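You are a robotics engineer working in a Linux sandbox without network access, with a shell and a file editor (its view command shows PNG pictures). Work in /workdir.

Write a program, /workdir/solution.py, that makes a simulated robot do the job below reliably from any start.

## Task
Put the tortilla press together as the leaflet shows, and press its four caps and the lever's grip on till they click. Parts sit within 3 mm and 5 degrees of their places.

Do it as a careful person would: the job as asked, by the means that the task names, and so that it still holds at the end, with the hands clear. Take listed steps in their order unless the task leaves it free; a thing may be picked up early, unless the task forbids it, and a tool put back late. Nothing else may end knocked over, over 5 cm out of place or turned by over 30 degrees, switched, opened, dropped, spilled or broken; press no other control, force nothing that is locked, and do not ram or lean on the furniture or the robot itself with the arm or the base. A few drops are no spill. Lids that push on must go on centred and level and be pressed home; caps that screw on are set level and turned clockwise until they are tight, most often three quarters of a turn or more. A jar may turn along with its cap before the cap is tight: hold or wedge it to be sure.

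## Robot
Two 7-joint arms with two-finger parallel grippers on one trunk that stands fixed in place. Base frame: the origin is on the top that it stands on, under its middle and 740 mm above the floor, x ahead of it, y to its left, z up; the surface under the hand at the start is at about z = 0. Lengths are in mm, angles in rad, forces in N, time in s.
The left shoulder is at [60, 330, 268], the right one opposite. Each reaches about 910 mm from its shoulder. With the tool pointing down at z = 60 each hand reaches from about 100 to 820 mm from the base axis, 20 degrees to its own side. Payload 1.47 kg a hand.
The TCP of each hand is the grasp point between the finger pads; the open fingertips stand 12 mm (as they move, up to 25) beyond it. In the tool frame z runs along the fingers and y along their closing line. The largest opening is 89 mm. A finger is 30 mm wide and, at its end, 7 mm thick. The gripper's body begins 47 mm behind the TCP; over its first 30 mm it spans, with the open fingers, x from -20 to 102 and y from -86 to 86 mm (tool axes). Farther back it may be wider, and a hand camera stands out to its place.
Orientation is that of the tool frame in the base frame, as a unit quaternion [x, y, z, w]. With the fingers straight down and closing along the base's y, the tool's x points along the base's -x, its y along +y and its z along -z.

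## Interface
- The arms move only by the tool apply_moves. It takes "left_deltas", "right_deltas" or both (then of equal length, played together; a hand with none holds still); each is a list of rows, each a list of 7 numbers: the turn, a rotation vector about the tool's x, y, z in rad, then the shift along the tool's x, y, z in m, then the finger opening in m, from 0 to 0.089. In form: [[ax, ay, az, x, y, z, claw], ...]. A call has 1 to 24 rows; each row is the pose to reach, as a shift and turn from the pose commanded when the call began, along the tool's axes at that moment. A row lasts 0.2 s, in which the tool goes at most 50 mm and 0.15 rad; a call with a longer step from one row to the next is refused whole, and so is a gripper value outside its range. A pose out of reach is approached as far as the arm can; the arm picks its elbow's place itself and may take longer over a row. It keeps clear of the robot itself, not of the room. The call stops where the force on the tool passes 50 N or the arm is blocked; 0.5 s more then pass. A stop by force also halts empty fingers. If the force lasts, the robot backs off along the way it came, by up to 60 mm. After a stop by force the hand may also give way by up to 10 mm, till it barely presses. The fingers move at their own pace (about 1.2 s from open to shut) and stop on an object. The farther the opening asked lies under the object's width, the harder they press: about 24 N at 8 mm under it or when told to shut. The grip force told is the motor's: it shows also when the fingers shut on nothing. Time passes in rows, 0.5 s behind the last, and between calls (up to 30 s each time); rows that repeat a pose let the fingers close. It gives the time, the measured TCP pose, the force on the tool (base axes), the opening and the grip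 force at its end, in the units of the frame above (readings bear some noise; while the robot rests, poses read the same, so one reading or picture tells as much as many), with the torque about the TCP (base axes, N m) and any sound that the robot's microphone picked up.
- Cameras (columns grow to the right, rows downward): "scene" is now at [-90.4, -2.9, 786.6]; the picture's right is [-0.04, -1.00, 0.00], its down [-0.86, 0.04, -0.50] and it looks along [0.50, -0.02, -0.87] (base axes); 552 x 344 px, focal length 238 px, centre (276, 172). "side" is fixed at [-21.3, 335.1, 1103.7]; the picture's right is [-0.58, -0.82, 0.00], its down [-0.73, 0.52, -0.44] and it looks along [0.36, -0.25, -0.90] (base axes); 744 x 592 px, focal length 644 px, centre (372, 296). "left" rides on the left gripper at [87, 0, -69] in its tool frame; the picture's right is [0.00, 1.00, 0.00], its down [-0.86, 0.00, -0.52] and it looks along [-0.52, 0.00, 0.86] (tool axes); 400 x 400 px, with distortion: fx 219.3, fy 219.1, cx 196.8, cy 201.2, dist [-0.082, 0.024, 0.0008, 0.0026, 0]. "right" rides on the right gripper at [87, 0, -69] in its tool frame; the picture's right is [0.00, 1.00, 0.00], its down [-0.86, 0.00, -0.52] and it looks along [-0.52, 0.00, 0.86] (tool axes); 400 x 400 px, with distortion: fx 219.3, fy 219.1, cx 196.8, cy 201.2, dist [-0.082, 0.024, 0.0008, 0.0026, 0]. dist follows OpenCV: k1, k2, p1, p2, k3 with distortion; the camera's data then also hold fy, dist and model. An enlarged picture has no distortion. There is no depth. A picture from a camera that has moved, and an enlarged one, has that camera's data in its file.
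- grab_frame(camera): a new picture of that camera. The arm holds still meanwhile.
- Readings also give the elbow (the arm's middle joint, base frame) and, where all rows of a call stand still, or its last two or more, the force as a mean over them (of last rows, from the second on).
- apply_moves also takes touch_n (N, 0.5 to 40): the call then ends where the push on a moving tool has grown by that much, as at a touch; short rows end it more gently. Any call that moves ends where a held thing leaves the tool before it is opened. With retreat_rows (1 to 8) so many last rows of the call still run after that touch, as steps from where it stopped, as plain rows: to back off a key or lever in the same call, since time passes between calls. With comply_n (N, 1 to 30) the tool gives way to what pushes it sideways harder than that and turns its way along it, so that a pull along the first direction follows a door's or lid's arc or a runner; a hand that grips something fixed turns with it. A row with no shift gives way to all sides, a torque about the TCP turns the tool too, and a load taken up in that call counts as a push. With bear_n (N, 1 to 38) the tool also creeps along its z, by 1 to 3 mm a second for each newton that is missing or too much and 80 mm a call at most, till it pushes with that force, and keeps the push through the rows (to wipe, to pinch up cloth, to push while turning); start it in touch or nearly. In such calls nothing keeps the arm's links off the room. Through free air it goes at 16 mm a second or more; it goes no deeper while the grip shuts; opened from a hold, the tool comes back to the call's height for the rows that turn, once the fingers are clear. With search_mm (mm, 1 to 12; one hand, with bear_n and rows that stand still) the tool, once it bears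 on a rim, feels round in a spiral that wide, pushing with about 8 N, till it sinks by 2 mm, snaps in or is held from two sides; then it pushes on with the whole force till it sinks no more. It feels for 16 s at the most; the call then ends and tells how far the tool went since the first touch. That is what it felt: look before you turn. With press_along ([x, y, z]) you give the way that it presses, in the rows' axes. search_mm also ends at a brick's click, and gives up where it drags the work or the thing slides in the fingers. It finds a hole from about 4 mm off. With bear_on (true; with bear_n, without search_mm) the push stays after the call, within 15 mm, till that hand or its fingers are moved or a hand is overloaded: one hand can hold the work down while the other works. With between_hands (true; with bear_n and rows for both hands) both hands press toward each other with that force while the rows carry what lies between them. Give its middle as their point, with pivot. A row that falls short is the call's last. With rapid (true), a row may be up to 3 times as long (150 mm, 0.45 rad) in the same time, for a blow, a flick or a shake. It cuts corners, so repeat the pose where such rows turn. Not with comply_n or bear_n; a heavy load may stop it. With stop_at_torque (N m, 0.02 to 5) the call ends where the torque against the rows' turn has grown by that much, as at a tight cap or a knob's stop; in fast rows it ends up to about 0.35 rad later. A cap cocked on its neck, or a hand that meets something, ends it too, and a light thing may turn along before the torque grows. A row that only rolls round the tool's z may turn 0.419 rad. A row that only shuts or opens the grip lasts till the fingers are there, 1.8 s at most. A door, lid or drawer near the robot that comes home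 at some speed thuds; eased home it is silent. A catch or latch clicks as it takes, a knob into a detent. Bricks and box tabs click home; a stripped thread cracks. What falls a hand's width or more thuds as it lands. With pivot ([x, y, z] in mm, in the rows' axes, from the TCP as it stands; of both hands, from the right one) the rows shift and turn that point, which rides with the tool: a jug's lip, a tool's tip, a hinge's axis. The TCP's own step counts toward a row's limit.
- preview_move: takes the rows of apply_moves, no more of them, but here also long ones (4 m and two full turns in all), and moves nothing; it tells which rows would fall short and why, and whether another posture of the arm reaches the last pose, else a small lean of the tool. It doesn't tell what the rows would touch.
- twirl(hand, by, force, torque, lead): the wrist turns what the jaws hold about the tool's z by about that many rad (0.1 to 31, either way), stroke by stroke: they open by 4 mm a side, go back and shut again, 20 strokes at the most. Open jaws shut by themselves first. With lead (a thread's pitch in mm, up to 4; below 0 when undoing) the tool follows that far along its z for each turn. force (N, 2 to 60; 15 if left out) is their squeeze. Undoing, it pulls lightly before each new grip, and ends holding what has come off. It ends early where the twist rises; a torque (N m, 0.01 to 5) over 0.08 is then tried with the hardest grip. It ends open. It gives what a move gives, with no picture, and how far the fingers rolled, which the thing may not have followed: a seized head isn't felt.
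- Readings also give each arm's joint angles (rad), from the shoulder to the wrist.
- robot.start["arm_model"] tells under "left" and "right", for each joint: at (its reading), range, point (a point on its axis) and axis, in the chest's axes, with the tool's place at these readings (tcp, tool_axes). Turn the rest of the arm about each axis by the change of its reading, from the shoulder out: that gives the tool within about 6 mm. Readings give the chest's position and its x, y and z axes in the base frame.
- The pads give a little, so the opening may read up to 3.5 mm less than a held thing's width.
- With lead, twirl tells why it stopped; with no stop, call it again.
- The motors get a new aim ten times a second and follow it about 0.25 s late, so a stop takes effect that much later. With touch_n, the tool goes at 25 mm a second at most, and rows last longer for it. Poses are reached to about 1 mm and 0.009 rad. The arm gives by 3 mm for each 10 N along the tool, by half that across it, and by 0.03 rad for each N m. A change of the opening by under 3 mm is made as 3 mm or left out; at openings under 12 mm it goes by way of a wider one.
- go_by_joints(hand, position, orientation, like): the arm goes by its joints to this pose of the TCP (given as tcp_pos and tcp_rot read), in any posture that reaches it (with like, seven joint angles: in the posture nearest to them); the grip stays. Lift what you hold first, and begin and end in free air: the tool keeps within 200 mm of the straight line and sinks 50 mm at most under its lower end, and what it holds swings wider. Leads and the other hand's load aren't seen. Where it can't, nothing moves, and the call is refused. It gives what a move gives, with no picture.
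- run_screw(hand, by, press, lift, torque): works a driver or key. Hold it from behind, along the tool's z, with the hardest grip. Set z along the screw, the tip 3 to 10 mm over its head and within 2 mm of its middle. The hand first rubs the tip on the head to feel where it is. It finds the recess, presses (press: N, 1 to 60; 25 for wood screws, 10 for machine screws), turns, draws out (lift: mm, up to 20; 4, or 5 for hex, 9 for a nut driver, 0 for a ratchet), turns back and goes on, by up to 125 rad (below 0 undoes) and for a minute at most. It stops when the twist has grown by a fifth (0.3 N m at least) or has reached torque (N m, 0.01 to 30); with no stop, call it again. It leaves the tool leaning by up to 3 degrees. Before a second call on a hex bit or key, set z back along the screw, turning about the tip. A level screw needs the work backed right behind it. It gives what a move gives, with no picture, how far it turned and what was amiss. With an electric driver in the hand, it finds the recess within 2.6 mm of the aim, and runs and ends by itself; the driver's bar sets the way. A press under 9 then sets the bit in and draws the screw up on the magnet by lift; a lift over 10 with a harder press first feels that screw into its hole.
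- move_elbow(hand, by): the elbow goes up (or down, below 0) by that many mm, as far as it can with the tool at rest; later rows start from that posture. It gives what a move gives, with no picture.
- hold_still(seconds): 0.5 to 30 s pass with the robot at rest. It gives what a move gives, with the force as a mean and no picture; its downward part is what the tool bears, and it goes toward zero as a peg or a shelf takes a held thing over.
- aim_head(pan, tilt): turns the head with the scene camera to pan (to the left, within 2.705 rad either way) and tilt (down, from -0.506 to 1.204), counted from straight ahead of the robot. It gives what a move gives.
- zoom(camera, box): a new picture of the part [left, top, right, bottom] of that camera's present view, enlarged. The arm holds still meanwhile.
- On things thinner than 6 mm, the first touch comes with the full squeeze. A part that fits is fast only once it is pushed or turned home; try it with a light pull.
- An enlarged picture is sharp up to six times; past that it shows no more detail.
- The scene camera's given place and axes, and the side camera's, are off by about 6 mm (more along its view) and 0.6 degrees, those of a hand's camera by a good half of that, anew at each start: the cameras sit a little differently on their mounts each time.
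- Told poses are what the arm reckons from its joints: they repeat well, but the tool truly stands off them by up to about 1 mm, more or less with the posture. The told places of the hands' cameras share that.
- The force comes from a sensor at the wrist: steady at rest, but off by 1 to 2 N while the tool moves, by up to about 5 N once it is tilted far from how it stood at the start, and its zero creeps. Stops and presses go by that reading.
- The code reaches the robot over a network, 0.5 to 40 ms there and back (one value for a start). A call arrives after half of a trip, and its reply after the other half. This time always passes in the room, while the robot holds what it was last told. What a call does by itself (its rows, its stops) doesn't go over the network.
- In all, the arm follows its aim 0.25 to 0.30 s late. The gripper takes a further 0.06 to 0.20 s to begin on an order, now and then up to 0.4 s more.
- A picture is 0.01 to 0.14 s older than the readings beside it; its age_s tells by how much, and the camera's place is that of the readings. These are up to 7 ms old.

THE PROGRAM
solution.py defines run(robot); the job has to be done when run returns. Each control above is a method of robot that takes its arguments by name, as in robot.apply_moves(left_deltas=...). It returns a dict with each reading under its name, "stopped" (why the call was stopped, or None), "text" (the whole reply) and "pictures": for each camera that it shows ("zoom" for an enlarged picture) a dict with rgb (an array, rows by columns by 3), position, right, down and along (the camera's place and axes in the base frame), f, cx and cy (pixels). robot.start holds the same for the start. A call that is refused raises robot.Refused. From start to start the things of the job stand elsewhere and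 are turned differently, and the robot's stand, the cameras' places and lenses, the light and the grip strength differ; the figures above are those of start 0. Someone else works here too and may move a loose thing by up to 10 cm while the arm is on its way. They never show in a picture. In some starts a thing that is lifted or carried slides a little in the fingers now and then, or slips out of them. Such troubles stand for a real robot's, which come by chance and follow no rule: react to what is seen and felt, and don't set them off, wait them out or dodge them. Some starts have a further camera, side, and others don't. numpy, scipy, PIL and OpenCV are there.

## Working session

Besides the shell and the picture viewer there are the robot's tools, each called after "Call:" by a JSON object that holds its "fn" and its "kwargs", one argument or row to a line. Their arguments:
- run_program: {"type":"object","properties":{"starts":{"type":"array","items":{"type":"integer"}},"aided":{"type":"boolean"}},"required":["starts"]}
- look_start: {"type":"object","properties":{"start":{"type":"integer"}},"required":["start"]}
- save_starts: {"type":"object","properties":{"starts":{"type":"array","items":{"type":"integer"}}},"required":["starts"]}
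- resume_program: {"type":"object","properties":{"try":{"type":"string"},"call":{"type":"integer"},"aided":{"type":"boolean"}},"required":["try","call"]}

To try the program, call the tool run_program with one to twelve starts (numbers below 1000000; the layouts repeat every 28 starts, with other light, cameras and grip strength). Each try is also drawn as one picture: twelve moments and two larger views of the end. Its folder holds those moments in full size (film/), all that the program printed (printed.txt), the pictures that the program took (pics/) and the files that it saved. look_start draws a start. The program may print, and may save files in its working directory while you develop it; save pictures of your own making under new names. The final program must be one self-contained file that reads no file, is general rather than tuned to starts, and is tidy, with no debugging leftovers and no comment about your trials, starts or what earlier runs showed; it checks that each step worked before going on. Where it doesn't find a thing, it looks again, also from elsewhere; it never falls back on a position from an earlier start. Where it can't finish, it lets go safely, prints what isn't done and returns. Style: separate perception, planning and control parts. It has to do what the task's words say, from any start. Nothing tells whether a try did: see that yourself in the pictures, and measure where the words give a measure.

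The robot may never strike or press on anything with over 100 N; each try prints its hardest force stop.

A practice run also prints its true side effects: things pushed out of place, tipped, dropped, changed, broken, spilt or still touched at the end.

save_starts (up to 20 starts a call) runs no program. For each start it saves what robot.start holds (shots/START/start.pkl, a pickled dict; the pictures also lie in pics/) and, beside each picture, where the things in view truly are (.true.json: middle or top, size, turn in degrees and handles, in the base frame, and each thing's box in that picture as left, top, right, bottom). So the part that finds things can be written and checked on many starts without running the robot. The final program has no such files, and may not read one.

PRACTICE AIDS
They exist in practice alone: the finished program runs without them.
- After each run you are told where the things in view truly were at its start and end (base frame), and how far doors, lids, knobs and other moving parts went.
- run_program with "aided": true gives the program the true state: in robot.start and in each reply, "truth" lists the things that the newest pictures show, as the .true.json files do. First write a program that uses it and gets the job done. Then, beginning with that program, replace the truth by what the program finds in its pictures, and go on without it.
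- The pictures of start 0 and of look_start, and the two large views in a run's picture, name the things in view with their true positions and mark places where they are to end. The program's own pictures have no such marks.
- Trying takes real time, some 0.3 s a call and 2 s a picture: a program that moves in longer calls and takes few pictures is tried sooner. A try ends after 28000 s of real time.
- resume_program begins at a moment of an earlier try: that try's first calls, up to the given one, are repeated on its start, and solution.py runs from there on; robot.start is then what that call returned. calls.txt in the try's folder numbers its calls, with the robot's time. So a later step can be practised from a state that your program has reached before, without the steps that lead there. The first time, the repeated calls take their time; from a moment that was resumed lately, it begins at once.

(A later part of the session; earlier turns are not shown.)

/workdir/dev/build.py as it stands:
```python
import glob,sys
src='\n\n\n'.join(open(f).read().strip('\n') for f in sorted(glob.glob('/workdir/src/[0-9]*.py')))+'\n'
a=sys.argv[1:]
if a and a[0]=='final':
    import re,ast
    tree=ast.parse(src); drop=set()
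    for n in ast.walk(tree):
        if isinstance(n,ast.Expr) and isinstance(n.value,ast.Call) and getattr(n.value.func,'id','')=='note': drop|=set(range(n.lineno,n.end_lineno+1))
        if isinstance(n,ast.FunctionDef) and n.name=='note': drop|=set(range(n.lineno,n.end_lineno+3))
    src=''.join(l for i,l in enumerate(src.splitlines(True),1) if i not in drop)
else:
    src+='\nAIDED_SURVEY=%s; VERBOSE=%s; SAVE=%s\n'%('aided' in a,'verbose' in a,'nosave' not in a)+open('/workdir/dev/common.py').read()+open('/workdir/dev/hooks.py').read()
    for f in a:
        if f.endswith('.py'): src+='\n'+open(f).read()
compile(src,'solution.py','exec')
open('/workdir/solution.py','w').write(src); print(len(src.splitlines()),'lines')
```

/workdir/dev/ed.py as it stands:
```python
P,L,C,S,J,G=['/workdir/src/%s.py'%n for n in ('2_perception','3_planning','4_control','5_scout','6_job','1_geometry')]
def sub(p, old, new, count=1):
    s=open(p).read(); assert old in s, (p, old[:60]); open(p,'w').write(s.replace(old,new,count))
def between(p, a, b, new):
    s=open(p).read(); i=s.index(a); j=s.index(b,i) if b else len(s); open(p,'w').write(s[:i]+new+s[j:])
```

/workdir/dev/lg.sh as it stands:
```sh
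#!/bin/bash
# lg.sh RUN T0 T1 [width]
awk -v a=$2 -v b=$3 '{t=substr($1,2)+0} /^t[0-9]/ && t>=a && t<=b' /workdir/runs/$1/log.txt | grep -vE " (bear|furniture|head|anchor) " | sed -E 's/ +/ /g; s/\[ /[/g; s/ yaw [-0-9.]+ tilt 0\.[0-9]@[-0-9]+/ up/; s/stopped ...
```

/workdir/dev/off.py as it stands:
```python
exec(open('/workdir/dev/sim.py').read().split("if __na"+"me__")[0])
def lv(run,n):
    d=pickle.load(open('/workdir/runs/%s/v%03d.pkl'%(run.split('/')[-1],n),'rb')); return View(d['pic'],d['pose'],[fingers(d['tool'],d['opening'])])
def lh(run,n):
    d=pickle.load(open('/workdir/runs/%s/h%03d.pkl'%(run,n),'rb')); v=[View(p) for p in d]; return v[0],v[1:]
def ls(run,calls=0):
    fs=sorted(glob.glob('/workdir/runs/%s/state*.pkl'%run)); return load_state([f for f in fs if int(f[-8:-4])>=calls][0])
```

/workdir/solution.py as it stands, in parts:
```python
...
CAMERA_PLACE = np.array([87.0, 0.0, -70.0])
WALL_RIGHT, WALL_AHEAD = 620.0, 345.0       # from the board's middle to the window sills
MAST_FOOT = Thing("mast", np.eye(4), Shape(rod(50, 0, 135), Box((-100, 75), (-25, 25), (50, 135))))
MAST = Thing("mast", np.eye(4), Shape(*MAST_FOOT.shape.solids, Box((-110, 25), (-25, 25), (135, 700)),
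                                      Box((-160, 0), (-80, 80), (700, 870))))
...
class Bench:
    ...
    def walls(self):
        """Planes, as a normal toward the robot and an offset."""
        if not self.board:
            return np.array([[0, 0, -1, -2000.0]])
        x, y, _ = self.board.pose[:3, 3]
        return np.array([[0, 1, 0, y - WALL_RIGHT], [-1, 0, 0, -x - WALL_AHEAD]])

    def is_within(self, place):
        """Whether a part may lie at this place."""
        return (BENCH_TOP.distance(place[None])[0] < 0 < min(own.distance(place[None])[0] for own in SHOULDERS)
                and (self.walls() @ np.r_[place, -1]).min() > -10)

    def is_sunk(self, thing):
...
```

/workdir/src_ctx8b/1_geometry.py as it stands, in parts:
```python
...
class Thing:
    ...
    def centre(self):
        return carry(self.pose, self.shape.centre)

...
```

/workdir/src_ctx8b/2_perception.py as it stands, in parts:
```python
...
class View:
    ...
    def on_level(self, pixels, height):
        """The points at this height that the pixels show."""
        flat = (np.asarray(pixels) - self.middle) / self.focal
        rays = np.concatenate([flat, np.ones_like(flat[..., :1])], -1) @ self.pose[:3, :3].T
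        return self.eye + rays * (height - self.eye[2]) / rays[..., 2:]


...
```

Call:
{"fn": "run_program", "kwargs": {
  "starts": [142,168,172,176,177,182,186,190],
  "aided": true
}}

```text
start 142: the program ran to its end; ended at 1179 s after 757 calls; force stops 0; side effects: none; picture: runs/037_start142/film.png
truly, at the start (base frame, mm): press base middle [322.0, 30.0, 61.0], turned -90.0 degrees; thickness pin middle [82.0, -83.0, 8.0], turned -70.0 degrees; press leaf middle [333.0, 268.0, 31.0], turned 0.0 degrees; wear block middle [349.0, -310.0, 11.0], turned 177.0 degrees; press lever middle [319.0, -170.0, 36.0], turned 0.0 degrees; post cap middle [90.0, -105.0, 7.0], turned 174.0 degrees; post cap middle [98.0, 38.0, 7.0], turned -39.0 degrees; post cap middle [195.0, 40.0, 19.0], turned -26.0 degrees; post cap middle [254.0, -269.0, 14.0], turned -21.0 degrees; lever grip middle [405.0, -248.0, 30.0], turned -5.0 degrees; leaflet middle [572.0, 332.0, 133.0], turned -90.0 degrees; press board middle [302.0, 42.0, 14.0], turned -90.0 degrees
truly, at the end (base frame, mm): press base middle [323.0, 30.0, 61.0], turned -90.0 degrees; thickness pin middle [322.0, -53.0, 43.0], turned 101.0 degrees; press leaf middle [323.0, 42.0, 65.0], turned -90.0 degrees; wear block middle [324.0, 34.0, 74.0], turned -90.0 degrees; press lever middle [323.0, 41.0, 101.0], turned -90.0 degrees; post cap middle [293.0, -77.0, 108.0], turned 2.0 degrees; post cap middle [282.0, 136.0, 76.0], turned -144.0 degrees; post cap middle [362.0, 136.0, 76.0], turned -138.0 degrees; post cap middle [353.0, -77.0, 108.0], turned -127.0 degrees; lever grip middle [324.0, 153.0, 117.0], turned -164.0 degrees
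t323 c196 v35 right arm did not get through ( in row 4 (right hand): held thing left tool; commanded
The press is put together.

start 168: the program ran to its end; ended at 781 s after 532 calls; force stops 0; side effects: none; picture: runs/037_start168/film.png
truly, at the start (base frame, mm): press base middle [411.0, -41.0, 61.0], turned 5.0 degrees; thickness pin middle [188.0, -326.0, 14.0], turned -86.0 degrees; press leaf middle [383.0, 218.0, 31.0], turned 0.0 degrees; wear block middle [311.0, -346.0, 11.0], turned -164.0 degrees; press lever middle [369.0, -220.0, 36.0], turned 0.0 degrees; post cap middle [171.0, -214.0, 7.0], turned -81.0 degrees; post cap middle [202.0, -149.0, 19.0], turned -109.0 degrees; post cap middle [173.0, -62.0, 7.0], turned 99.0 degrees; post cap middle [169.0, 59.0, 7.0], turned 119.0 degrees; lever grip middle [385.0, -386.0, 18.0], turned -17.0 degrees; press board middle [352.0, -8.0, 14.0], turned -90.0 degrees; leaflet middle [631.0, 336.0, 133.0], turned -90.0 degrees
truly, at the end (base frame, mm): press base middle [411.0, -41.0, 61.0], turned 5.0 degrees; thickness pin middle [493.0, -34.0, 42.0], turned -124.0 degrees; press leaf middle [400.0, -42.0, 65.0], turned 5.0 degrees; wear block middle [409.0, -42.0, 74.0], turned -175.0 degrees; press lever middle [402.0, -42.0, 101.0], turned 5.0 degrees; post cap middle [521.0, -62.0, 108.0], turned 136.0 degrees; post cap middle [310.0, -90.0, 76.0], turned -104.0 degrees; post cap middle [303.0, -10.0, 76.0], turned 134.0 degrees; post cap middle [516.0, -2.0, 108.0], turned -116.0 degrees; lever grip middle [290.0, -51.0, 117.0], turned 65.0 degrees
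The press is put together.

start 172: the program ran to its end; ended at 1228 s after 854 calls; force stops 0; side effects: none; picture: runs/037_start172/film.png
truly, at the start (base frame, mm): press base middle [372.0, -120.0, 61.0], turned -90.0 degrees; thickness pin middle [157.0, -296.0, 14.0], turned -161.0 degrees; press leaf middle [383.0, 118.0, 31.0], turned 0.0 degrees; wear block middle [337.0, -427.0, 19.0], turned -95.0 degrees; press lever middle [369.0, -320.0, 36.0], turned 0.0 degrees; post cap middle [168.0, -345.0, 7.0], turned 30.0 degrees; post cap middle [158.0, -258.0, 7.0], turned 91.0 degrees; post cap middle [152.0, -99.0, 7.0], turned -95.0 degrees; post cap middle [213.0, 47.0, 19.0], turned 109.0 degrees; lever grip middle [511.0, -95.0, 30.0], turned 130.0 degrees; leaflet middle [627.0, 186.0, 133.0], turned -89.0 degrees; press board middle [352.0, -108.0, 14.0], turned -90.0 degrees
truly, at the end (base frame, mm): press base middle [373.0, -120.0, 61.0], turned -90.0 degrees; thickness pin middle [372.0, -203.0, 43.0], turned -28.0 degrees; press leaf middle [373.0, -108.0, 65.0], turned -90.0 degrees; wear block middle [374.0, -117.0, 74.0], turned 90.0 degrees; press lever middle [374.0, -110.0, 101.0], turned -90.0 degrees; post cap middle [343.0, -228.0, 108.0], turned 120.0 degrees; post cap middle [403.0, -228.0, 108.0], turned 113.0 degrees; post cap middle [333.0, -15.0, 76.0], turned 175.0 degrees; post cap middle [413.0, -15.0, 76.0], turned 42.0 degrees; lever grip middle [374.0, 2.0, 117.0], turned 135.0 degrees
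truly, parts that move: brown carton right wall turns from 90 (shut) to 0 (open) degrees: 2 at the start, 2 to 2 on the way, 2 at the end; brown carton back top flap turns from 90 (shut) to 0 (open) degrees: 0 at the start, 0 to 0 on the way, 0 at the end; brown carton back wall turns from 90 (shut) to 0 (open) degrees: 178 at the start, 178 to 178 on the way, 178 at the end; brown carton back bottom flap turns from 90 (shut) to 0 (open) degrees: 0 at the start, 0 to 0 on the way, 0 at the end
t284 c196 v38 left arm did not get through ( in row 5 (left hand): held thing left tool; commanded p
t362 c253 v47 left arm was  on its way ( (left hand): held thing left tool; commanded pose is 
t886 c632 v98 right arm was  on its way ( (right hand): held thing left tool; commanded pose i
The press is put together.

start 176: the program ran to its end; ended at 755 s after 492 calls; force stops 0; side effects: none; picture: runs/037_start176/film.png
truly, at the start (base frame, mm): press base middle [372.0, 30.0, 61.0], turned -90.0 degrees; thickness pin middle [172.0, -75.0, 14.0], turned -132.0 degrees; press leaf middle [383.0, 268.0, 31.0], turned 0.0 degrees; wear block middle [398.0, -326.0, 11.0], turned 100.0 degrees; press lever middle [369.0, -170.0, 36.0], turned 0.0 degrees; post cap middle [208.0, 203.0, 19.0], turned 135.0 degrees; post cap middle [253.0, 120.0, 19.0], turned 17.0 degrees; post cap middle [182.0, 52.0, 14.0], turned 143.0 degrees; post cap middle [176.0, -199.0, 13.0], turned 150.0 degrees; lever grip middle [510.0, -295.0, 18.0], turned 57.0 degrees; leaflet middle [633.0, 336.0, 133.0], turned -89.0 degrees; press board middle [352.0, 42.0, 14.0], turned -90.0 degrees
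truly, at the end (base frame, mm): press base middle [373.0, 30.0, 61.0], turned -90.0 degrees; thickness pin middle [373.0, -53.0, 43.0], turned 49.0 degrees; press leaf middle [373.0, 42.0, 65.0], turned -90.0 degrees; wear block middle [374.0, 33.0, 74.0], turned -90.0 degrees; press lever middle [373.0, 41.0, 101.0], turned -90.0 degrees; post cap middle [332.0, 135.0, 76.0], turned 22.0 degrees; post cap middle [412.0, 135.0, 76.0], turned -74.0 degrees; post cap middle [403.0, -78.0, 108.0], turned -30.0 degrees; post cap middle [343.0, -78.0, 108.0], turned -29.0 degrees; lever grip middle [373.0, 153.0, 117.0], turned -80.0 degrees
The press is put together.

start 177: the program ran to its end; ended at 1026 s after 690 calls; force stops 0; side effects: none; picture: runs/037_start177/film.png
truly, at the start (base frame, mm): press base middle [365.0, -54.0, 61.0], turned -90.0 degrees; thickness pin middle [257.0, -348.0, 14.0], turned -36.0 degrees; press leaf middle [377.0, 185.0, 31.0], turned 0.0 degrees; wear block middle [444.0, -361.0, 19.0], turned -104.0 degrees; press lever middle [361.0, -253.0, 36.0], turned 0.0 degrees; post cap middle [210.0, -15.0, 19.0], turned 143.0 degrees; post cap middle [139.0, -4.0, 7.0], turned -17.0 degrees; post cap middle [133.0, -62.0, 7.0], turned 13.0 degrees; post cap middle [239.0, -79.0, 19.0], turned -14.0 degrees; lever grip middle [544.0, -119.0, 15.0], turned -92.0 degrees; leaflet middle [629.0, 237.0, 133.0], turned -92.0 degrees; press board middle [345.0, -41.0, 14.0], turned -90.0 degrees
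truly, at the end (base frame, mm): press base middle [365.0, -54.0, 61.0], turned -90.0 degrees; thickness pin middle [364.0, -135.0, 43.0], turned 12.0 degrees; press leaf middle [366.0, -42.0, 65.0], turned -90.0 degrees; wear block middle [366.0, -51.0, 74.0], turned 89.0 degrees; press lever middle [366.0, -43.0, 101.0], turned -91.0 degrees; post cap middle [406.0, 52.0, 76.0], turned 173.0 degrees; post cap middle [334.0, -161.0, 108.0], turned 74.0 degrees; post cap middle [394.0, -161.0, 108.0], turned 147.0 degrees; post cap middle [326.0, 52.0, 76.0], turned 15.0 degrees; lever grip middle [367.0, 69.0, 117.0], turned -60.0 degrees
truly, parts that move: brown carton right wall turns from 90 (shut) to 0 (open) degrees: 2 at the start, 2 to 2 on the way, 2 at the end; brown carton back top flap turns from 90 (shut) to 0 (open) degrees: 0 at the start, 0 to 0 on the way, 0 at the end; brown carton back wall turns from 90 (shut) to 0 (open) degrees: 178 at the start, 178 to 178 on the way, 178 at the end; brown carton back bottom flap turns from 90 (shut) to 0 (open) degrees: 0 at the start, 0 to 0 on the way, 0 at the end
t361 c238 v48 fingers did not get hold of cap
The press is put together.

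start 182: the program ran to its end; ended at 1059 s after 719 calls; force stops 0; side effects: none; picture: runs/037_start182/film.png
truly, at the start (base frame, mm): press base middle [423.0, 47.0, 61.0], turned 169.0 degrees; thickness pin middle [298.0, -227.0, 14.0], turned -78.0 degrees; press leaf middle [383.0, 318.0, 31.0], turned 0.0 degrees; wear block middle [475.0, -270.0, 11.0], turned -68.0 degrees; press lever middle [369.0, -120.0, 36.0], turned 0.0 degrees; post cap middle [206.0, 99.0, 19.0], turned 103.0 degrees; post cap middle [218.0, 278.0, 19.0], turned 109.0 degrees; post cap middle [137.0, -215.0, 7.0], turned -46.0 degrees; post cap middle [181.0, -145.0, 14.0], turned 169.0 degrees; lever grip middle [378.0, -248.0, 16.0], turned 179.0 degrees; press board middle [352.0, 92.0, 14.0], turned -90.0 degrees; leaflet middle [622.0, 382.0, 133.0], turned -90.0 degrees
truly, at the end (base frame, mm): press base middle [423.0, 46.0, 61.0], turned 169.0 degrees; thickness pin middle [342.0, 63.0, 43.0], turned 111.0 degrees; press leaf middle [435.0, 44.0, 65.0], turned 169.0 degrees; wear block middle [426.0, 45.0, 74.0], turned -11.0 degrees; press lever middle [434.0, 44.0, 101.0], turned 169.0 degrees; post cap middle [519.0, -14.0, 76.0], turned -89.0 degrees; post cap middle [535.0, 65.0, 76.0], turned -157.0 degrees; post cap middle [324.0, 97.0, 108.0], turned -125.0 degrees; post cap middle [312.0, 38.0, 108.0], turned -65.0 degrees; lever grip middle [543.0, 22.0, 117.0], turned 91.0 degrees
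t234 c156 v33 left arm did not get through ( in row 4 (left hand): held thing left tool; commanded p
t283 c191 v38 left arm did not get through ( in row 5 (left hand): held thing left tool; commanded p
t460 c310 v55 right arm did not get through ( in row 5 (right hand): held thing left tool; commanded
t946 c638 v98 right arm did not get through ( in row 4 (right hand): held thing left tool; commanded
The press is put together.

start 186: the program ran to its end; ended at 938 s after 632 calls; force stops 0; side effects: none; picture: runs/037_start186/film.png
truly, at the start (base frame, mm): press base middle [372.0, -70.0, 61.0], turned -90.0 degrees; thickness pin middle [175.0, -302.0, 14.0], turned 105.0 degrees; press leaf middle [383.0, 168.0, 31.0], turned 0.0 degrees; wear block middle [431.0, -417.0, 11.0], turned 72.0 degrees; press lever middle [369.0, -270.0, 36.0], turned 0.0 degrees; post cap middle [242.0, 119.0, 19.0], turned 118.0 degrees; post cap middle [207.0, 12.0, 19.0], turned -46.0 degrees; post cap middle [172.0, -157.0, 7.0], turned 82.0 degrees; post cap middle [163.0, -246.0, 7.0], turned -178.0 degrees; lever grip middle [541.0, -173.0, 16.0], turned 89.0 degrees; press board middle [352.0, -58.0, 14.0], turned -90.0 degrees; leaflet middle [622.0, 232.0, 133.0], turned -90.0 degrees
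truly, at the end (base frame, mm): press base middle [373.0, -71.0, 61.0], turned -90.0 degrees; thickness pin middle [373.0, -153.0, 43.0], turned -170.0 degrees; press leaf middle [373.0, -59.0, 65.0], turned -90.0 degrees; wear block middle [374.0, -68.0, 74.0], turned -90.0 degrees; press lever middle [374.0, -61.0, 101.0], turned -90.0 degrees; post cap middle [413.0, 35.0, 76.0], turned 148.0 degrees; post cap middle [333.0, 35.0, 76.0], turned -16.0 degrees; post cap middle [403.0, -178.0, 108.0], turned 111.0 degrees; post cap middle [343.0, -178.0, 108.0], turned -42.0 degrees; lever grip middle [374.0, 51.0, 117.0], turned 3.0 degrees
The press is put together.

start 190: the program ran to its end; ended at 908 s after 605 calls; force stops 0; side effects: none; picture: runs/037_start190/film.png
truly, at the start (base frame, mm): press base middle [382.0, 26.0, 59.0], turned -2.0 degrees; thickness pin middle [113.0, -140.0, 14.0], turned -89.0 degrees; press leaf middle [333.0, 318.0, 31.0], turned 0.0 degrees; wear block middle [287.0, -243.0, 11.0], turned 175.0 degrees; press lever middle [319.0, -120.0, 36.0], turned 0.0 degrees; post cap middle [123.0, -31.0, 7.0], turned -140.0 degrees; post cap middle [198.0, 289.0, 19.0], turned -66.0 degrees; post cap middle [112.0, -94.0, 7.0], turned 170.0 degrees; post cap middle [111.0, 108.0, 7.0], turned -64.0 degrees; lever grip middle [375.0, -229.0, 18.0], turned 2.0 degrees; press board middle [302.0, 92.0, 14.0], turned -90.0 degrees; leaflet middle [572.0, 382.0, 133.0], turned -90.0 degrees
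truly, at the end (base frame, mm): press base middle [383.0, 26.0, 59.0], turned -2.0 degrees; thickness pin middle [466.0, 23.0, 39.0], turned 21.0 degrees; press leaf middle [373.0, 25.0, 63.0], turned -2.0 degrees; wear block middle [382.0, 25.0, 72.0], turned 177.0 degrees; press lever middle [374.0, 26.0, 99.0], turned -2.0 degrees; post cap middle [277.0, -10.0, 76.0], turned 38.0 degrees; post cap middle [490.0, -8.0, 105.0], turned -43.0 degrees; post cap middle [493.0, 52.0, 105.0], turned 84.0 degrees; post cap middle [280.0, 70.0, 76.0], turned 126.0 degrees; lever grip middle [262.0, 30.0, 117.0], turned 27.0 degrees
t755 c515 v83 grip has moved
The press is put together.
```

```bash
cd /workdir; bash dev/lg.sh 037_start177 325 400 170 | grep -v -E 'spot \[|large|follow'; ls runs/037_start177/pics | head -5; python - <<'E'
import cv2,numpy as np,glob
ims=[]
for r in ('037_start172','037_start177'):
    f=sorted(glob.glob(f'/workdir/runs/{r}/pics/*scene*.png'))
    ims.append(cv2.imread(f[1] if len(f)>1 else f[0]))
cv2.imwrite('/workdir/dev/v.png',np.hstack(ims))
E
```

```text
t331 c221 v45 examine [leaf c[365.7 -43.1 64.5] yaw -90.5 tilt 1.1@-11 sh 0.53 sc 441]
t331 c221 v45 check [base c[365. -53.9 62.1] up sh 0.61 sc 488] 0.85 0.09 1.13 True [0.5 0.7 0.1]
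t331 c221 v45 STEP cap 1 on the short posts
t340 c227 v47 examine [cap c[210.3 -15.8 18.7] up sh 0.95 sc 148]
t340 c227 v47 plan cap c[210.3 -15.8 18.7] up cost 0.0 left pick [210.4 -15.7 38.1] lean 0 place [405.5 51.6 96.1] lean 0 open 47 True
t355 c235 v48 before pick [cap c[210.2 -15.8 18.8] up sh 0.98 sc 83] [-0.1 0.1 0. ]
t361 c238 v48 picked 21.10 [-0.1 -0. 0.4][-0. 0.1 -0. ]
t361 c238 v48 SETBACK the fingers did not get hold of the cap
t361 c238 v48 STEP cap 1 on the short posts
t387 c257 v50 examine [grip c[330.5 606.7 28.2] yaw -1.4 tilt 74.9@-92 sh 0.40 sc -0]
t397 c263 v52 examine ends [grip c[333.7 611.7 32.9] yaw -20.7 tilt 57.4@-148 sh 0.30 sc -71]
000_left.json
000_left.png
000_right.json
000_right.png
000_scene.json
```

View /workdir/dev/v.png

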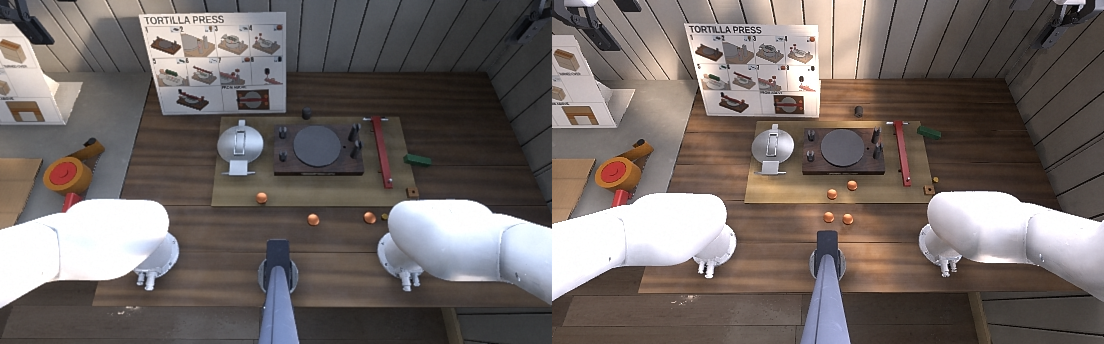

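```bash
cd /workdir && export OMP_NUM_THREADS=1 OPENBLAS_NUM_THREADS=1 && grep -E '^t(3[6-9]|4[0-3])' runs/037_start177/log.txt | grep -E 'cap|grip' | cut -c1-130 | head -14; python - <<'E'
exec(open('/workdir/dev/off.py').read())
for run,px in (('037_start172',[(140,100),(110,200)]),('037_start177',[(683-552,100),(655-552,200)])):
    w,t=lh(run,2); b=ls(run,100).bench.board
    print(b.centre.round(), (w.on_level(np.array(px,float),0)-b.centre).round())
E
```

```text
t361 c238 v48 SETBACK the fingers did not get hold of the cap
t361 c238 v48 STEP cap 1 on the short posts
t371 c250 v48 spot [cap c[139.   -3.7   6.9] yaw 0.0 tilt 1.7@-66 sh 0.84 sc 75]
t371 c250 v48 spot [cap c[132.9 -61.8   7. ] yaw 0.0 tilt 1.9@-86 sh 0.82 sc 71]
t371 c250 v48 spot [cap c[242.5  26.4  18.8] yaw 0.0 tilt 0.5@-34 sh 0.93 sc 88]
t371 c250 v48 spot [cap c[239.7 -79.2  18. ] yaw -0.0 tilt 1.9@-83 sh 0.90 sc 67]
t371 c250 v48 spot [grip c[ 209.4 -319.3   29. ] yaw 10.6 tilt 42.3@131 sh 0.38 sc -3]
t371 c250 v48 spot [grip c[151.5 326.2  18. ] yaw 7.0 tilt 71.0@100 sh 0.40 sc 0]
t371 c250 v48 spot [grip c[ 193.  -541.2   18. ] yaw 140.1 tilt 116.8@165 sh 0.30 sc -17]
t371 c250 v48 spot [grip c[311.  588.6  18. ] yaw -0.2 tilt 129.0@-90 sh 0.51 sc 29]
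t387 c257 v50 examine [grip c[330.5 606.7  28.2] yaw -1.4 tilt 74.9@-92 sh 0.40 sc -0]
t397 c263 v52 examine ends [grip c[333.7 611.7  32.9] yaw -20.7 tilt 57.4@-148 sh 0.30 sc -71]
t411 c270 v54 examine [grip c[ 543.8 -119.5   15.2] yaw 88.3 tilt 90.2@-3 sh 0.94 sc 183]
t423 c276 v56 examine ends [grip c[ 543.8 -119.4   15.2] yaw 89.0 tilt 90.3@-3 sh 0.91 sc 402]
[ 352. -108.    6.] [[ 236.  586.   -6.]
 [-141.  593.   -6.]]
[345. -41.   6.] [[ 272.  605.   -6.]
 [-142.  590.   -6.]]
```

```bash
cd /workdir && export OMP_NUM_THREADS=1 OPENBLAS_NUM_THREADS=1 && cat > /tmp/e.py <<'E'
exec(open('/workdir/dev/ed.py').read())
sub(L,'''WALL_RIGHT, WALL_AHEAD = 620.0, 345.0       # from the board's middle to the window sills
''','''WALL_RIGHT, WALL_AHEAD = 620.0, 345.0       # from the board's middle to the window sills
EDGE_LEFT = 590.0                           # and to the bench's left edge
''')
sub(L,'''                and (self.walls() @ np.r_[place, -1]).min() > -10)
''','''                and (self.walls() @ np.r_[place, -1]).min() > -10 and place[1] < self.board.centre[1] + EDGE_LEFT)
''')
E
python /tmp/e.py && python dev/build.py final && python dev/lint.py; grep -n -E 'note\(|truth|open\(|pickle' solution.py | head; sed -n 1,40p solution.py; cp -r src src_ctx8c; cp solution.py dev/final_038.py
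```

```text
2189 lines
unused def run
2149     def reopen(self, step):
2177                     self.reopen(loosened)
2185         print("\n".join(faults) or "The press is put together.")
2149:    def reopen(self, step):
2177:                    self.reopen(loosened)
"""Puts the tortilla press together as its leaflet shows.

Sections: geometry, perception, planning, control and the job itself.
Lengths are in mm, angles in rad, forces in N; poses are 4 x 4 matrices in the base frame.
"""
import collections
import contextlib
import copy
import functools
import itertools
import types

import cv2
import numpy as np
from scipy.linalg import block_diag
from scipy.spatial.transform import Rotation

# ======================================================================================
# Geometry: poses, solids and the shapes of the parts
# ======================================================================================

X, Y, Z = np.eye(3)
ORIGIN = np.zeros(3)
rad = np.radians
norm = np.linalg.norm


def rot(vector):
    return cv2.Rodrigues(np.asarray(vector, float))[0]


def rotvec(matrix):
    return Rotation.from_matrix(matrix).as_rotvec()


def unit(vector):
    return vector / norm(vector, axis=-1, keepdims=True)


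def angle(a, b):
```

```bash
cd /workdir && cmp solution.py dev/final_038.py && wc solution.py && python dev/lint.py
```

```text
  2189  13549 112412 solution.py
unused def run
2149     def reopen(self, step):
2177                     self.reopen(loosened)
2185         print("\n".join(faults) or "The press is put together.")
```

Call:
{"fn": "run_program", "kwargs": {
  "starts": [200,201,202,203,204,205,206,207,208,209,210,211]
}}

```text
start 200: the simulator could not run this start; take another

start 201: the program ran to its end; ended at 1014 s after 592 calls; force stops 0; side effects: none; picture: runs/038_start201/film.png
truly, at the start (base frame, mm): press base middle [372.0, -120.0, 61.0], turned -90.0 degrees; thickness pin middle [157.0, -212.0, 14.0], turned -71.0 degrees; press leaf middle [383.0, 118.0, 31.0], turned 0.0 degrees; wear block middle [364.0, -465.0, 11.0], turned 14.0 degrees; press lever middle [369.0, -320.0, 36.0], turned 0.0 degrees; post cap middle [148.0, -116.0, 7.0], turned -70.0 degrees; post cap middle [239.0, 123.0, 19.0], turned -149.0 degrees; post cap middle [206.0, -195.0, 19.0], turned 90.0 degrees; post cap middle [166.0, -15.0, 7.0], turned 88.0 degrees; lever grip middle [315.0, -399.0, 30.0], turned 131.0 degrees; leaflet middle [622.0, 182.0, 133.0], turned -90.0 degrees; press board middle [352.0, -108.0, 14.0], turned -90.0 degrees
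truly, at the end (base frame, mm): press base middle [373.0, -120.0, 61.0], turned -90.0 degrees; thickness pin middle [372.0, -202.0, 43.0], turned 106.0 degrees; press leaf middle [373.0, -108.0, 65.0], turned -90.0 degrees; wear block middle [373.0, -116.0, 74.0], turned -90.0 degrees; press lever middle [373.0, -109.0, 101.0], turned -90.0 degrees; post cap middle [333.0, -14.0, 76.0], turned 95.0 degrees; post cap middle [343.0, -227.0, 108.0], turned 167.0 degrees; post cap middle [403.0, -227.0, 108.0], turned -105.0 degrees; post cap middle [413.0, -14.0, 76.0], turned 76.0 degrees; lever grip middle [373.0, 3.0, 117.0], turned 18.0 degrees
The press is put together.

start 202: the simulator could not run this start; take another

start 203: the program did not end by itself; ended at 375 s after 267 calls; force stops 0; side effects: none; picture: runs/038_start203/film.png
truly, at the start (base frame, mm): press base middle [372.0, -21.0, 61.0], turned -90.0 degrees; thickness pin middle [147.0, -57.0, 14.0], turned 123.0 degrees; press leaf middle [383.0, 218.0, 31.0], turned 0.0 degrees; wear block middle [466.0, -362.0, 11.0], turned 58.0 degrees; press lever middle [369.0, -220.0, 36.0], turned 0.0 degrees; post cap middle [184.0, 55.0, 15.0], turned 171.0 degrees; post cap middle [194.0, 148.0, 19.0], turned 87.0 degrees; post cap middle [195.0, -90.0, 19.0], turned 171.0 degrees; post cap middle [130.0, 16.0, 7.0], turned 35.0 degrees; lever grip middle [324.0, -325.0, 18.0], turned -110.0 degrees; leaflet middle [622.0, 282.0, 133.0], turned -90.0 degrees; press board middle [352.0, -8.0, 14.0], turned -90.0 degrees
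truly, at the end (base frame, mm): press base middle [372.0, -20.0, 61.0], turned -90.0 degrees; thickness pin middle [373.0, -102.0, 43.0], turned -78.0 degrees; press leaf middle [372.0, -8.0, 65.0], turned -90.0 degrees; wear block middle [466.0, -362.0, 11.0], turned 58.0 degrees; press lever middle [369.0, -220.0, 36.0], turned 0.0 degrees; post cap middle [332.0, 85.0, 76.0], turned 1.0 degrees; post cap middle [412.0, 85.0, 76.0], turned -3.0 degrees; post cap middle [195.0, -90.0, 19.0], turned 171.0 degrees; post cap middle [130.0, 16.0, 7.0], turned 35.0 degrees; lever grip middle [324.0, -325.0, 18.0], turned -110.0 degrees; press board middle [352.0, -8.0, 14.0], turned -90.0 degrees

start 204: the program ran to its end; ended at 1009 s after 574 calls; force stops 0; side effects: none; picture: runs/038_start204/film.png
truly, at the start (base frame, mm): press base middle [372.0, 30.0, 61.0], turned -90.0 degrees; thickness pin middle [172.0, -75.0, 14.0], turned -132.0 degrees; press leaf middle [383.0, 268.0, 31.0], turned 0.0 degrees; wear block middle [398.0, -326.0, 11.0], turned 100.0 degrees; press lever middle [369.0, -170.0, 36.0], turned 0.0 degrees; post cap middle [208.0, 203.0, 19.0], turned 135.0 degrees; post cap middle [253.0, 120.0, 19.0], turned 17.0 degrees; post cap middle [182.0, 52.0, 14.0], turned 143.0 degrees; post cap middle [176.0, -199.0, 13.0], turned 150.0 degrees; lever grip middle [510.0, -295.0, 18.0], turned 57.0 degrees; press board middle [352.0, 42.0, 14.0], turned -90.0 degrees; leaflet middle [633.0, 336.0, 133.0], turned -89.0 degrees
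truly, at the end (base frame, mm): press base middle [373.0, 30.0, 61.0], turned -90.0 degrees; thickness pin middle [373.0, -53.0, 43.0], turned 55.0 degrees; press leaf middle [373.0, 42.0, 65.0], turned -90.0 degrees; wear block middle [374.0, 33.0, 74.0], turned -90.0 degrees; press lever middle [373.0, 40.0, 101.0], turned -90.0 degrees; post cap middle [332.0, 135.0, 76.0], turned 22.0 degrees; post cap middle [412.0, 135.0, 76.0], turned -74.0 degrees; post cap middle [343.0, -78.0, 108.0], turned -33.0 degrees; post cap middle [403.0, -78.0, 108.0], turned -28.0 degrees; lever grip middle [374.0, 152.0, 117.0], turned -82.0 degrees
The press is put together.

start 205: the program ran to its end; ended at 3599 s after 2022 calls; force stops 0; side effects: none; picture: runs/038_start205/film.png
truly, at the start (base frame, mm): press base middle [365.0, -54.0, 61.0], turned -90.0 degrees; thickness pin middle [257.0, -348.0, 14.0], turned -36.0 degrees; press leaf middle [377.0, 185.0, 31.0], turned 0.0 degrees; wear block middle [444.0, -361.0, 19.0], turned -104.0 degrees; press lever middle [361.0, -253.0, 36.0], turned 0.0 degrees; post cap middle [210.0, -15.0, 19.0], turned 143.0 degrees; post cap middle [139.0, -4.0, 7.0], turned -17.0 degrees; post cap middle [133.0, -62.0, 7.0], turned 13.0 degrees; post cap middle [239.0, -79.0, 19.0], turned -14.0 degrees; lever grip middle [544.0, -119.0, 15.0], turned -92.0 degrees; press board middle [345.0, -41.0, 14.0], turned -90.0 degrees; leaflet middle [629.0, 237.0, 133.0], turned -92.0 degrees
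truly, at the end (base frame, mm): press base middle [365.0, -54.0, 61.0], turned -90.0 degrees; thickness pin middle [433.0, -360.0, 8.0], turned 177.0 degrees; press leaf middle [377.0, 185.0, 31.0], turned 0.0 degrees; wear block middle [452.0, -362.0, 19.0], turned -93.0 degrees; press lever middle [361.0, -253.0, 36.0], turned 0.0 degrees; post cap middle [210.0, -15.0, 19.0], turned 143.0 degrees; post cap middle [139.0, -4.0, 7.0], turned -17.0 degrees; post cap middle [133.0, -62.0, 7.0], turned 13.0 degrees; post cap middle [239.0, -79.0, 19.0], turned -14.0 degrees; lever grip middle [544.0, -119.0, 15.0], turned -92.0 degrees
Not done: thickness pin (the pin is not to be seen)
Not done: leaf (not begun)
Not done: cap 1 on the short posts (not begun)
Not done: cap 2 on the short posts (not begun)
Not done: wear block (not begun)
Not done: lever (not begun)
Not done: cap 1 on the tall posts (not begun)
Not done: cap 2 on the tall posts (not begun)
Not done: grip (not begun)

start 206: the program ran to its end; ended at 950 s after 515 calls; force stops 0; side effects: none; picture: runs/038_start206/film.png
truly, at the start (base frame, mm): press base middle [372.0, 79.0, 61.0], turned -90.0 degrees; thickness pin middle [162.0, -188.0, 14.0], turned -123.0 degrees; press leaf middle [383.0, 318.0, 31.0], turned 0.0 degrees; wear block middle [504.0, 43.0, 23.0], turned 58.0 degrees; press lever middle [369.0, -120.0, 36.0], turned 0.0 degrees; post cap middle [176.0, 120.0, 7.0], turned -113.0 degrees; post cap middle [147.0, 63.0, 7.0], turned -145.0 degrees; post cap middle [165.0, -35.0, 7.0], turned 134.0 degrees; post cap middle [230.0, -43.0, 19.0], turned 139.0 degrees; lever grip middle [465.0, -229.0, 18.0], turned 84.0 degrees; press board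 middle [352.0, 92.0, 14.0], turned -90.0 degrees; leaflet middle [631.0, 395.0, 133.0], turned -91.0 degrees
truly, at the end (base frame, mm): press base middle [373.0, 79.0, 61.0], turned -90.0 degrees; thickness pin middle [373.0, -4.0, 43.0], turned -124.0 degrees; press leaf middle [376.0, 90.0, 65.0], turned -90.0 degrees; wear block middle [376.0, 81.0, 74.0], turned 90.0 degrees; press lever middle [374.0, 89.0, 101.0], turned -90.0 degrees; post cap middle [413.0, 185.0, 76.0], turned 157.0 degrees; post cap middle [333.0, 185.0, 76.0], turned 125.0 degrees; post cap middle [343.0, -28.0, 108.0], turned 141.0 degrees; post cap middle [403.0, -28.0, 108.0], turned 169.0 degrees; lever grip middle [375.0, 201.0, 117.0], turned -6.0 degrees
The press is put together.

start 207: the program ran to its end; ended at 1011 s after 596 calls; force stops 0; side effects: none; picture: runs/038_start207/film.png
truly, at the start (base frame, mm): press base middle [313.0, -89.0, 61.0], turned -89.0 degrees; thickness pin middle [175.0, -208.0, 26.0], turned 76.0 degrees; press leaf middle [322.0, 150.0, 31.0], turned 1.0 degrees; wear block middle [276.0, -357.0, 23.0], turned 1.0 degrees; press lever middle [313.0, -289.0, 36.0], turned 1.0 degrees; post cap middle [141.0, 24.0, 19.0], turned 10.0 degrees; post cap middle [174.0, 153.0, 19.0], turned 27.0 degrees; post cap middle [126.0, -79.0, 15.0], turned -103.0 degrees; post cap middle [124.0, 73.0, 15.0], turned 107.0 degrees; lever grip middle [322.0, -433.0, 18.0], turned -174.0 degrees; leaflet middle [572.0, 232.0, 133.0], turned -90.0 degrees; press board middle [293.0, -77.0, 14.0], turned -89.0 degrees
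truly, at the end (base frame, mm): press base middle [314.0, -89.0, 61.0], turned -89.0 degrees; thickness pin middle [315.0, -171.0, 43.0], turned -100.0 degrees; press leaf middle [314.0, -77.0, 65.0], turned -89.0 degrees; wear block middle [315.0, -87.0, 74.0], turned -89.0 degrees; press lever middle [316.0, -78.0, 101.0], turned -90.0 degrees; post cap middle [353.0, 17.0, 76.0], turned -74.0 degrees; post cap middle [273.0, 17.0, 76.0], turned -62.0 degrees; post cap middle [345.0, -196.0, 108.0], turned 74.0 degrees; post cap middle [285.0, -196.0, 108.0], turned -25.0 degrees; lever grip middle [315.0, 34.0, 117.0], turned 74.0 degrees
The press is put together.

start 208: the program ran to its end; ended at 1128 s after 660 calls; force stops 0; side effects: none; picture: runs/038_start208/film.png
truly, at the start (base frame, mm): press base middle [372.0, 80.0, 61.0], turned -90.0 degrees; thickness pin middle [204.0, -220.0, 8.0], turned -40.0 degrees; press leaf middle [383.0, 318.0, 31.0], turned 0.0 degrees; wear block middle [323.0, -241.0, 11.0], turned -166.0 degrees; press lever middle [369.0, -120.0, 36.0], turned 0.0 degrees; post cap middle [147.0, -134.0, 7.0], turned -25.0 degrees; post cap middle [202.0, 165.0, 19.0], turned 167.0 degrees; post cap middle [154.0, -13.0, 7.0], turned 81.0 degrees; post cap middle [171.0, 230.0, 7.0], turned 118.0 degrees; lever grip middle [403.0, -248.0, 16.0], turned -4.0 degrees; leaflet middle [632.0, 311.0, 133.0], turned -90.0 degrees; press board middle [352.0, 92.0, 14.0], turned -90.0 degrees
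truly, at the end (base frame, mm): press base middle [373.0, 80.0, 61.0], turned -90.0 degrees; thickness pin middle [373.0, -3.0, 43.0], turned 12.0 degrees; press leaf middle [373.0, 92.0, 65.0], turned -90.0 degrees; wear block middle [374.0, 83.0, 74.0], turned -90.0 degrees; press lever middle [375.0, 91.0, 101.0], turned -91.0 degrees; post cap middle [343.0, -27.0, 108.0], turned -24.0 degrees; post cap middle [413.0, 186.0, 76.0], turned 82.0 degrees; post cap middle [403.0, -27.0, 108.0], turned -144.0 degrees; post cap middle [333.0, 186.0, 76.0], turned -92.0 degrees; lever grip middle [376.0, 203.0, 117.0], turned -96.0 degrees
The press is put together.

start 209: the simulator could not run this start; take another

start 210: the program ran to its end; ended at 3254 s after 1654 calls; force stops 0; side effects: none; picture: runs/038_start210/film.png
truly, at the start (base frame, mm): press base middle [423.0, 47.0, 61.0], turned 169.0 degrees; thickness pin middle [298.0, -227.0, 14.0], turned -78.0 degrees; press leaf middle [383.0, 318.0, 31.0], turned 0.0 degrees; wear block middle [475.0, -270.0, 11.0], turned -68.0 degrees; press lever middle [369.0, -120.0, 36.0], turned 0.0 degrees; post cap middle [206.0, 99.0, 19.0], turned 103.0 degrees; post cap middle [218.0, 278.0, 19.0], turned 109.0 degrees; post cap middle [137.0, -215.0, 7.0], turned -46.0 degrees; post cap middle [181.0, -145.0, 14.0], turned 169.0 degrees; lever grip middle [378.0, -248.0, 16.0], turned 179.0 degrees; press board middle [352.0, 92.0, 14.0], turned -90.0 degrees; leaflet middle [622.0, 382.0, 133.0], turned -90.0 degrees
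truly, at the end (base frame, mm): press base middle [423.0, 47.0, 61.0], turned 169.0 degrees; thickness pin middle [342.0, 64.0, 43.0], turned 112.0 degrees; press leaf middle [435.0, 45.0, 65.0], turned 168.0 degrees; wear block middle [427.0, 46.0, 74.0], turned -11.0 degrees; press lever middle [434.0, 45.0, 101.0], turned 168.0 degrees; post cap middle [519.0, -13.0, 76.0], turned -88.0 degrees; post cap middle [535.0, 65.0, 76.0], turned -13.0 degrees; post cap middle [324.0, 97.0, 108.0], turned -124.0 degrees; post cap middle [312.0, 38.0, 108.0], turned -173.0 degrees; lever grip middle [509.0, -555.0, 16.0], turned -168.0 degrees
Not done: grip (there is no way to take the grip)

start 211: the program ran to its end; ended at 862 s after 507 calls; force stops 0; side effects: none; picture: runs/038_start211/film.png
truly, at the start (base frame, mm): press base middle [372.0, 30.0, 61.0], turned -90.0 degrees; thickness pin middle [216.0, -176.0, 26.0], turned -122.0 degrees; press leaf middle [383.0, 268.0, 31.0], turned 0.0 degrees; wear block middle [424.0, -250.0, 23.0], turned 173.0 degrees; press lever middle [369.0, -170.0, 36.0], turned 0.0 degrees; post cap middle [147.0, 52.0, 7.0], turned 146.0 degrees; post cap middle [145.0, -96.0, 7.0], turned 59.0 degrees; post cap middle [168.0, -182.0, 7.0], turned -11.0 degrees; post cap middle [133.0, -254.0, 7.0], turned -12.0 degrees; lever grip middle [498.0, -23.0, 30.0], turned -140.0 degrees; leaflet middle [628.0, 333.0, 133.0], turned -91.0 degrees; press board middle [352.0, 42.0, 14.0], turned -90.0 degrees
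truly, at the end (base frame, mm): press base middle [373.0, 30.0, 61.0], turned -90.0 degrees; thickness pin middle [372.0, -53.0, 43.0], turned 57.0 degrees; press leaf middle [372.0, 42.0, 65.0], turned -90.0 degrees; wear block middle [373.0, 33.0, 74.0], turned -90.0 degrees; press lever middle [373.0, 40.0, 101.0], turned -90.0 degrees; post cap middle [413.0, 135.0, 76.0], turned -12.0 degrees; post cap middle [333.0, 135.0, 76.0], turned -31.0 degrees; post cap middle [403.0, -78.0, 108.0], turned -161.0 degrees; post cap middle [343.0, -78.0, 108.0], turned 33.0 degrees; lever grip middle [373.0, 152.0, 117.0], turned 131.0 degrees
The press is put together.
```

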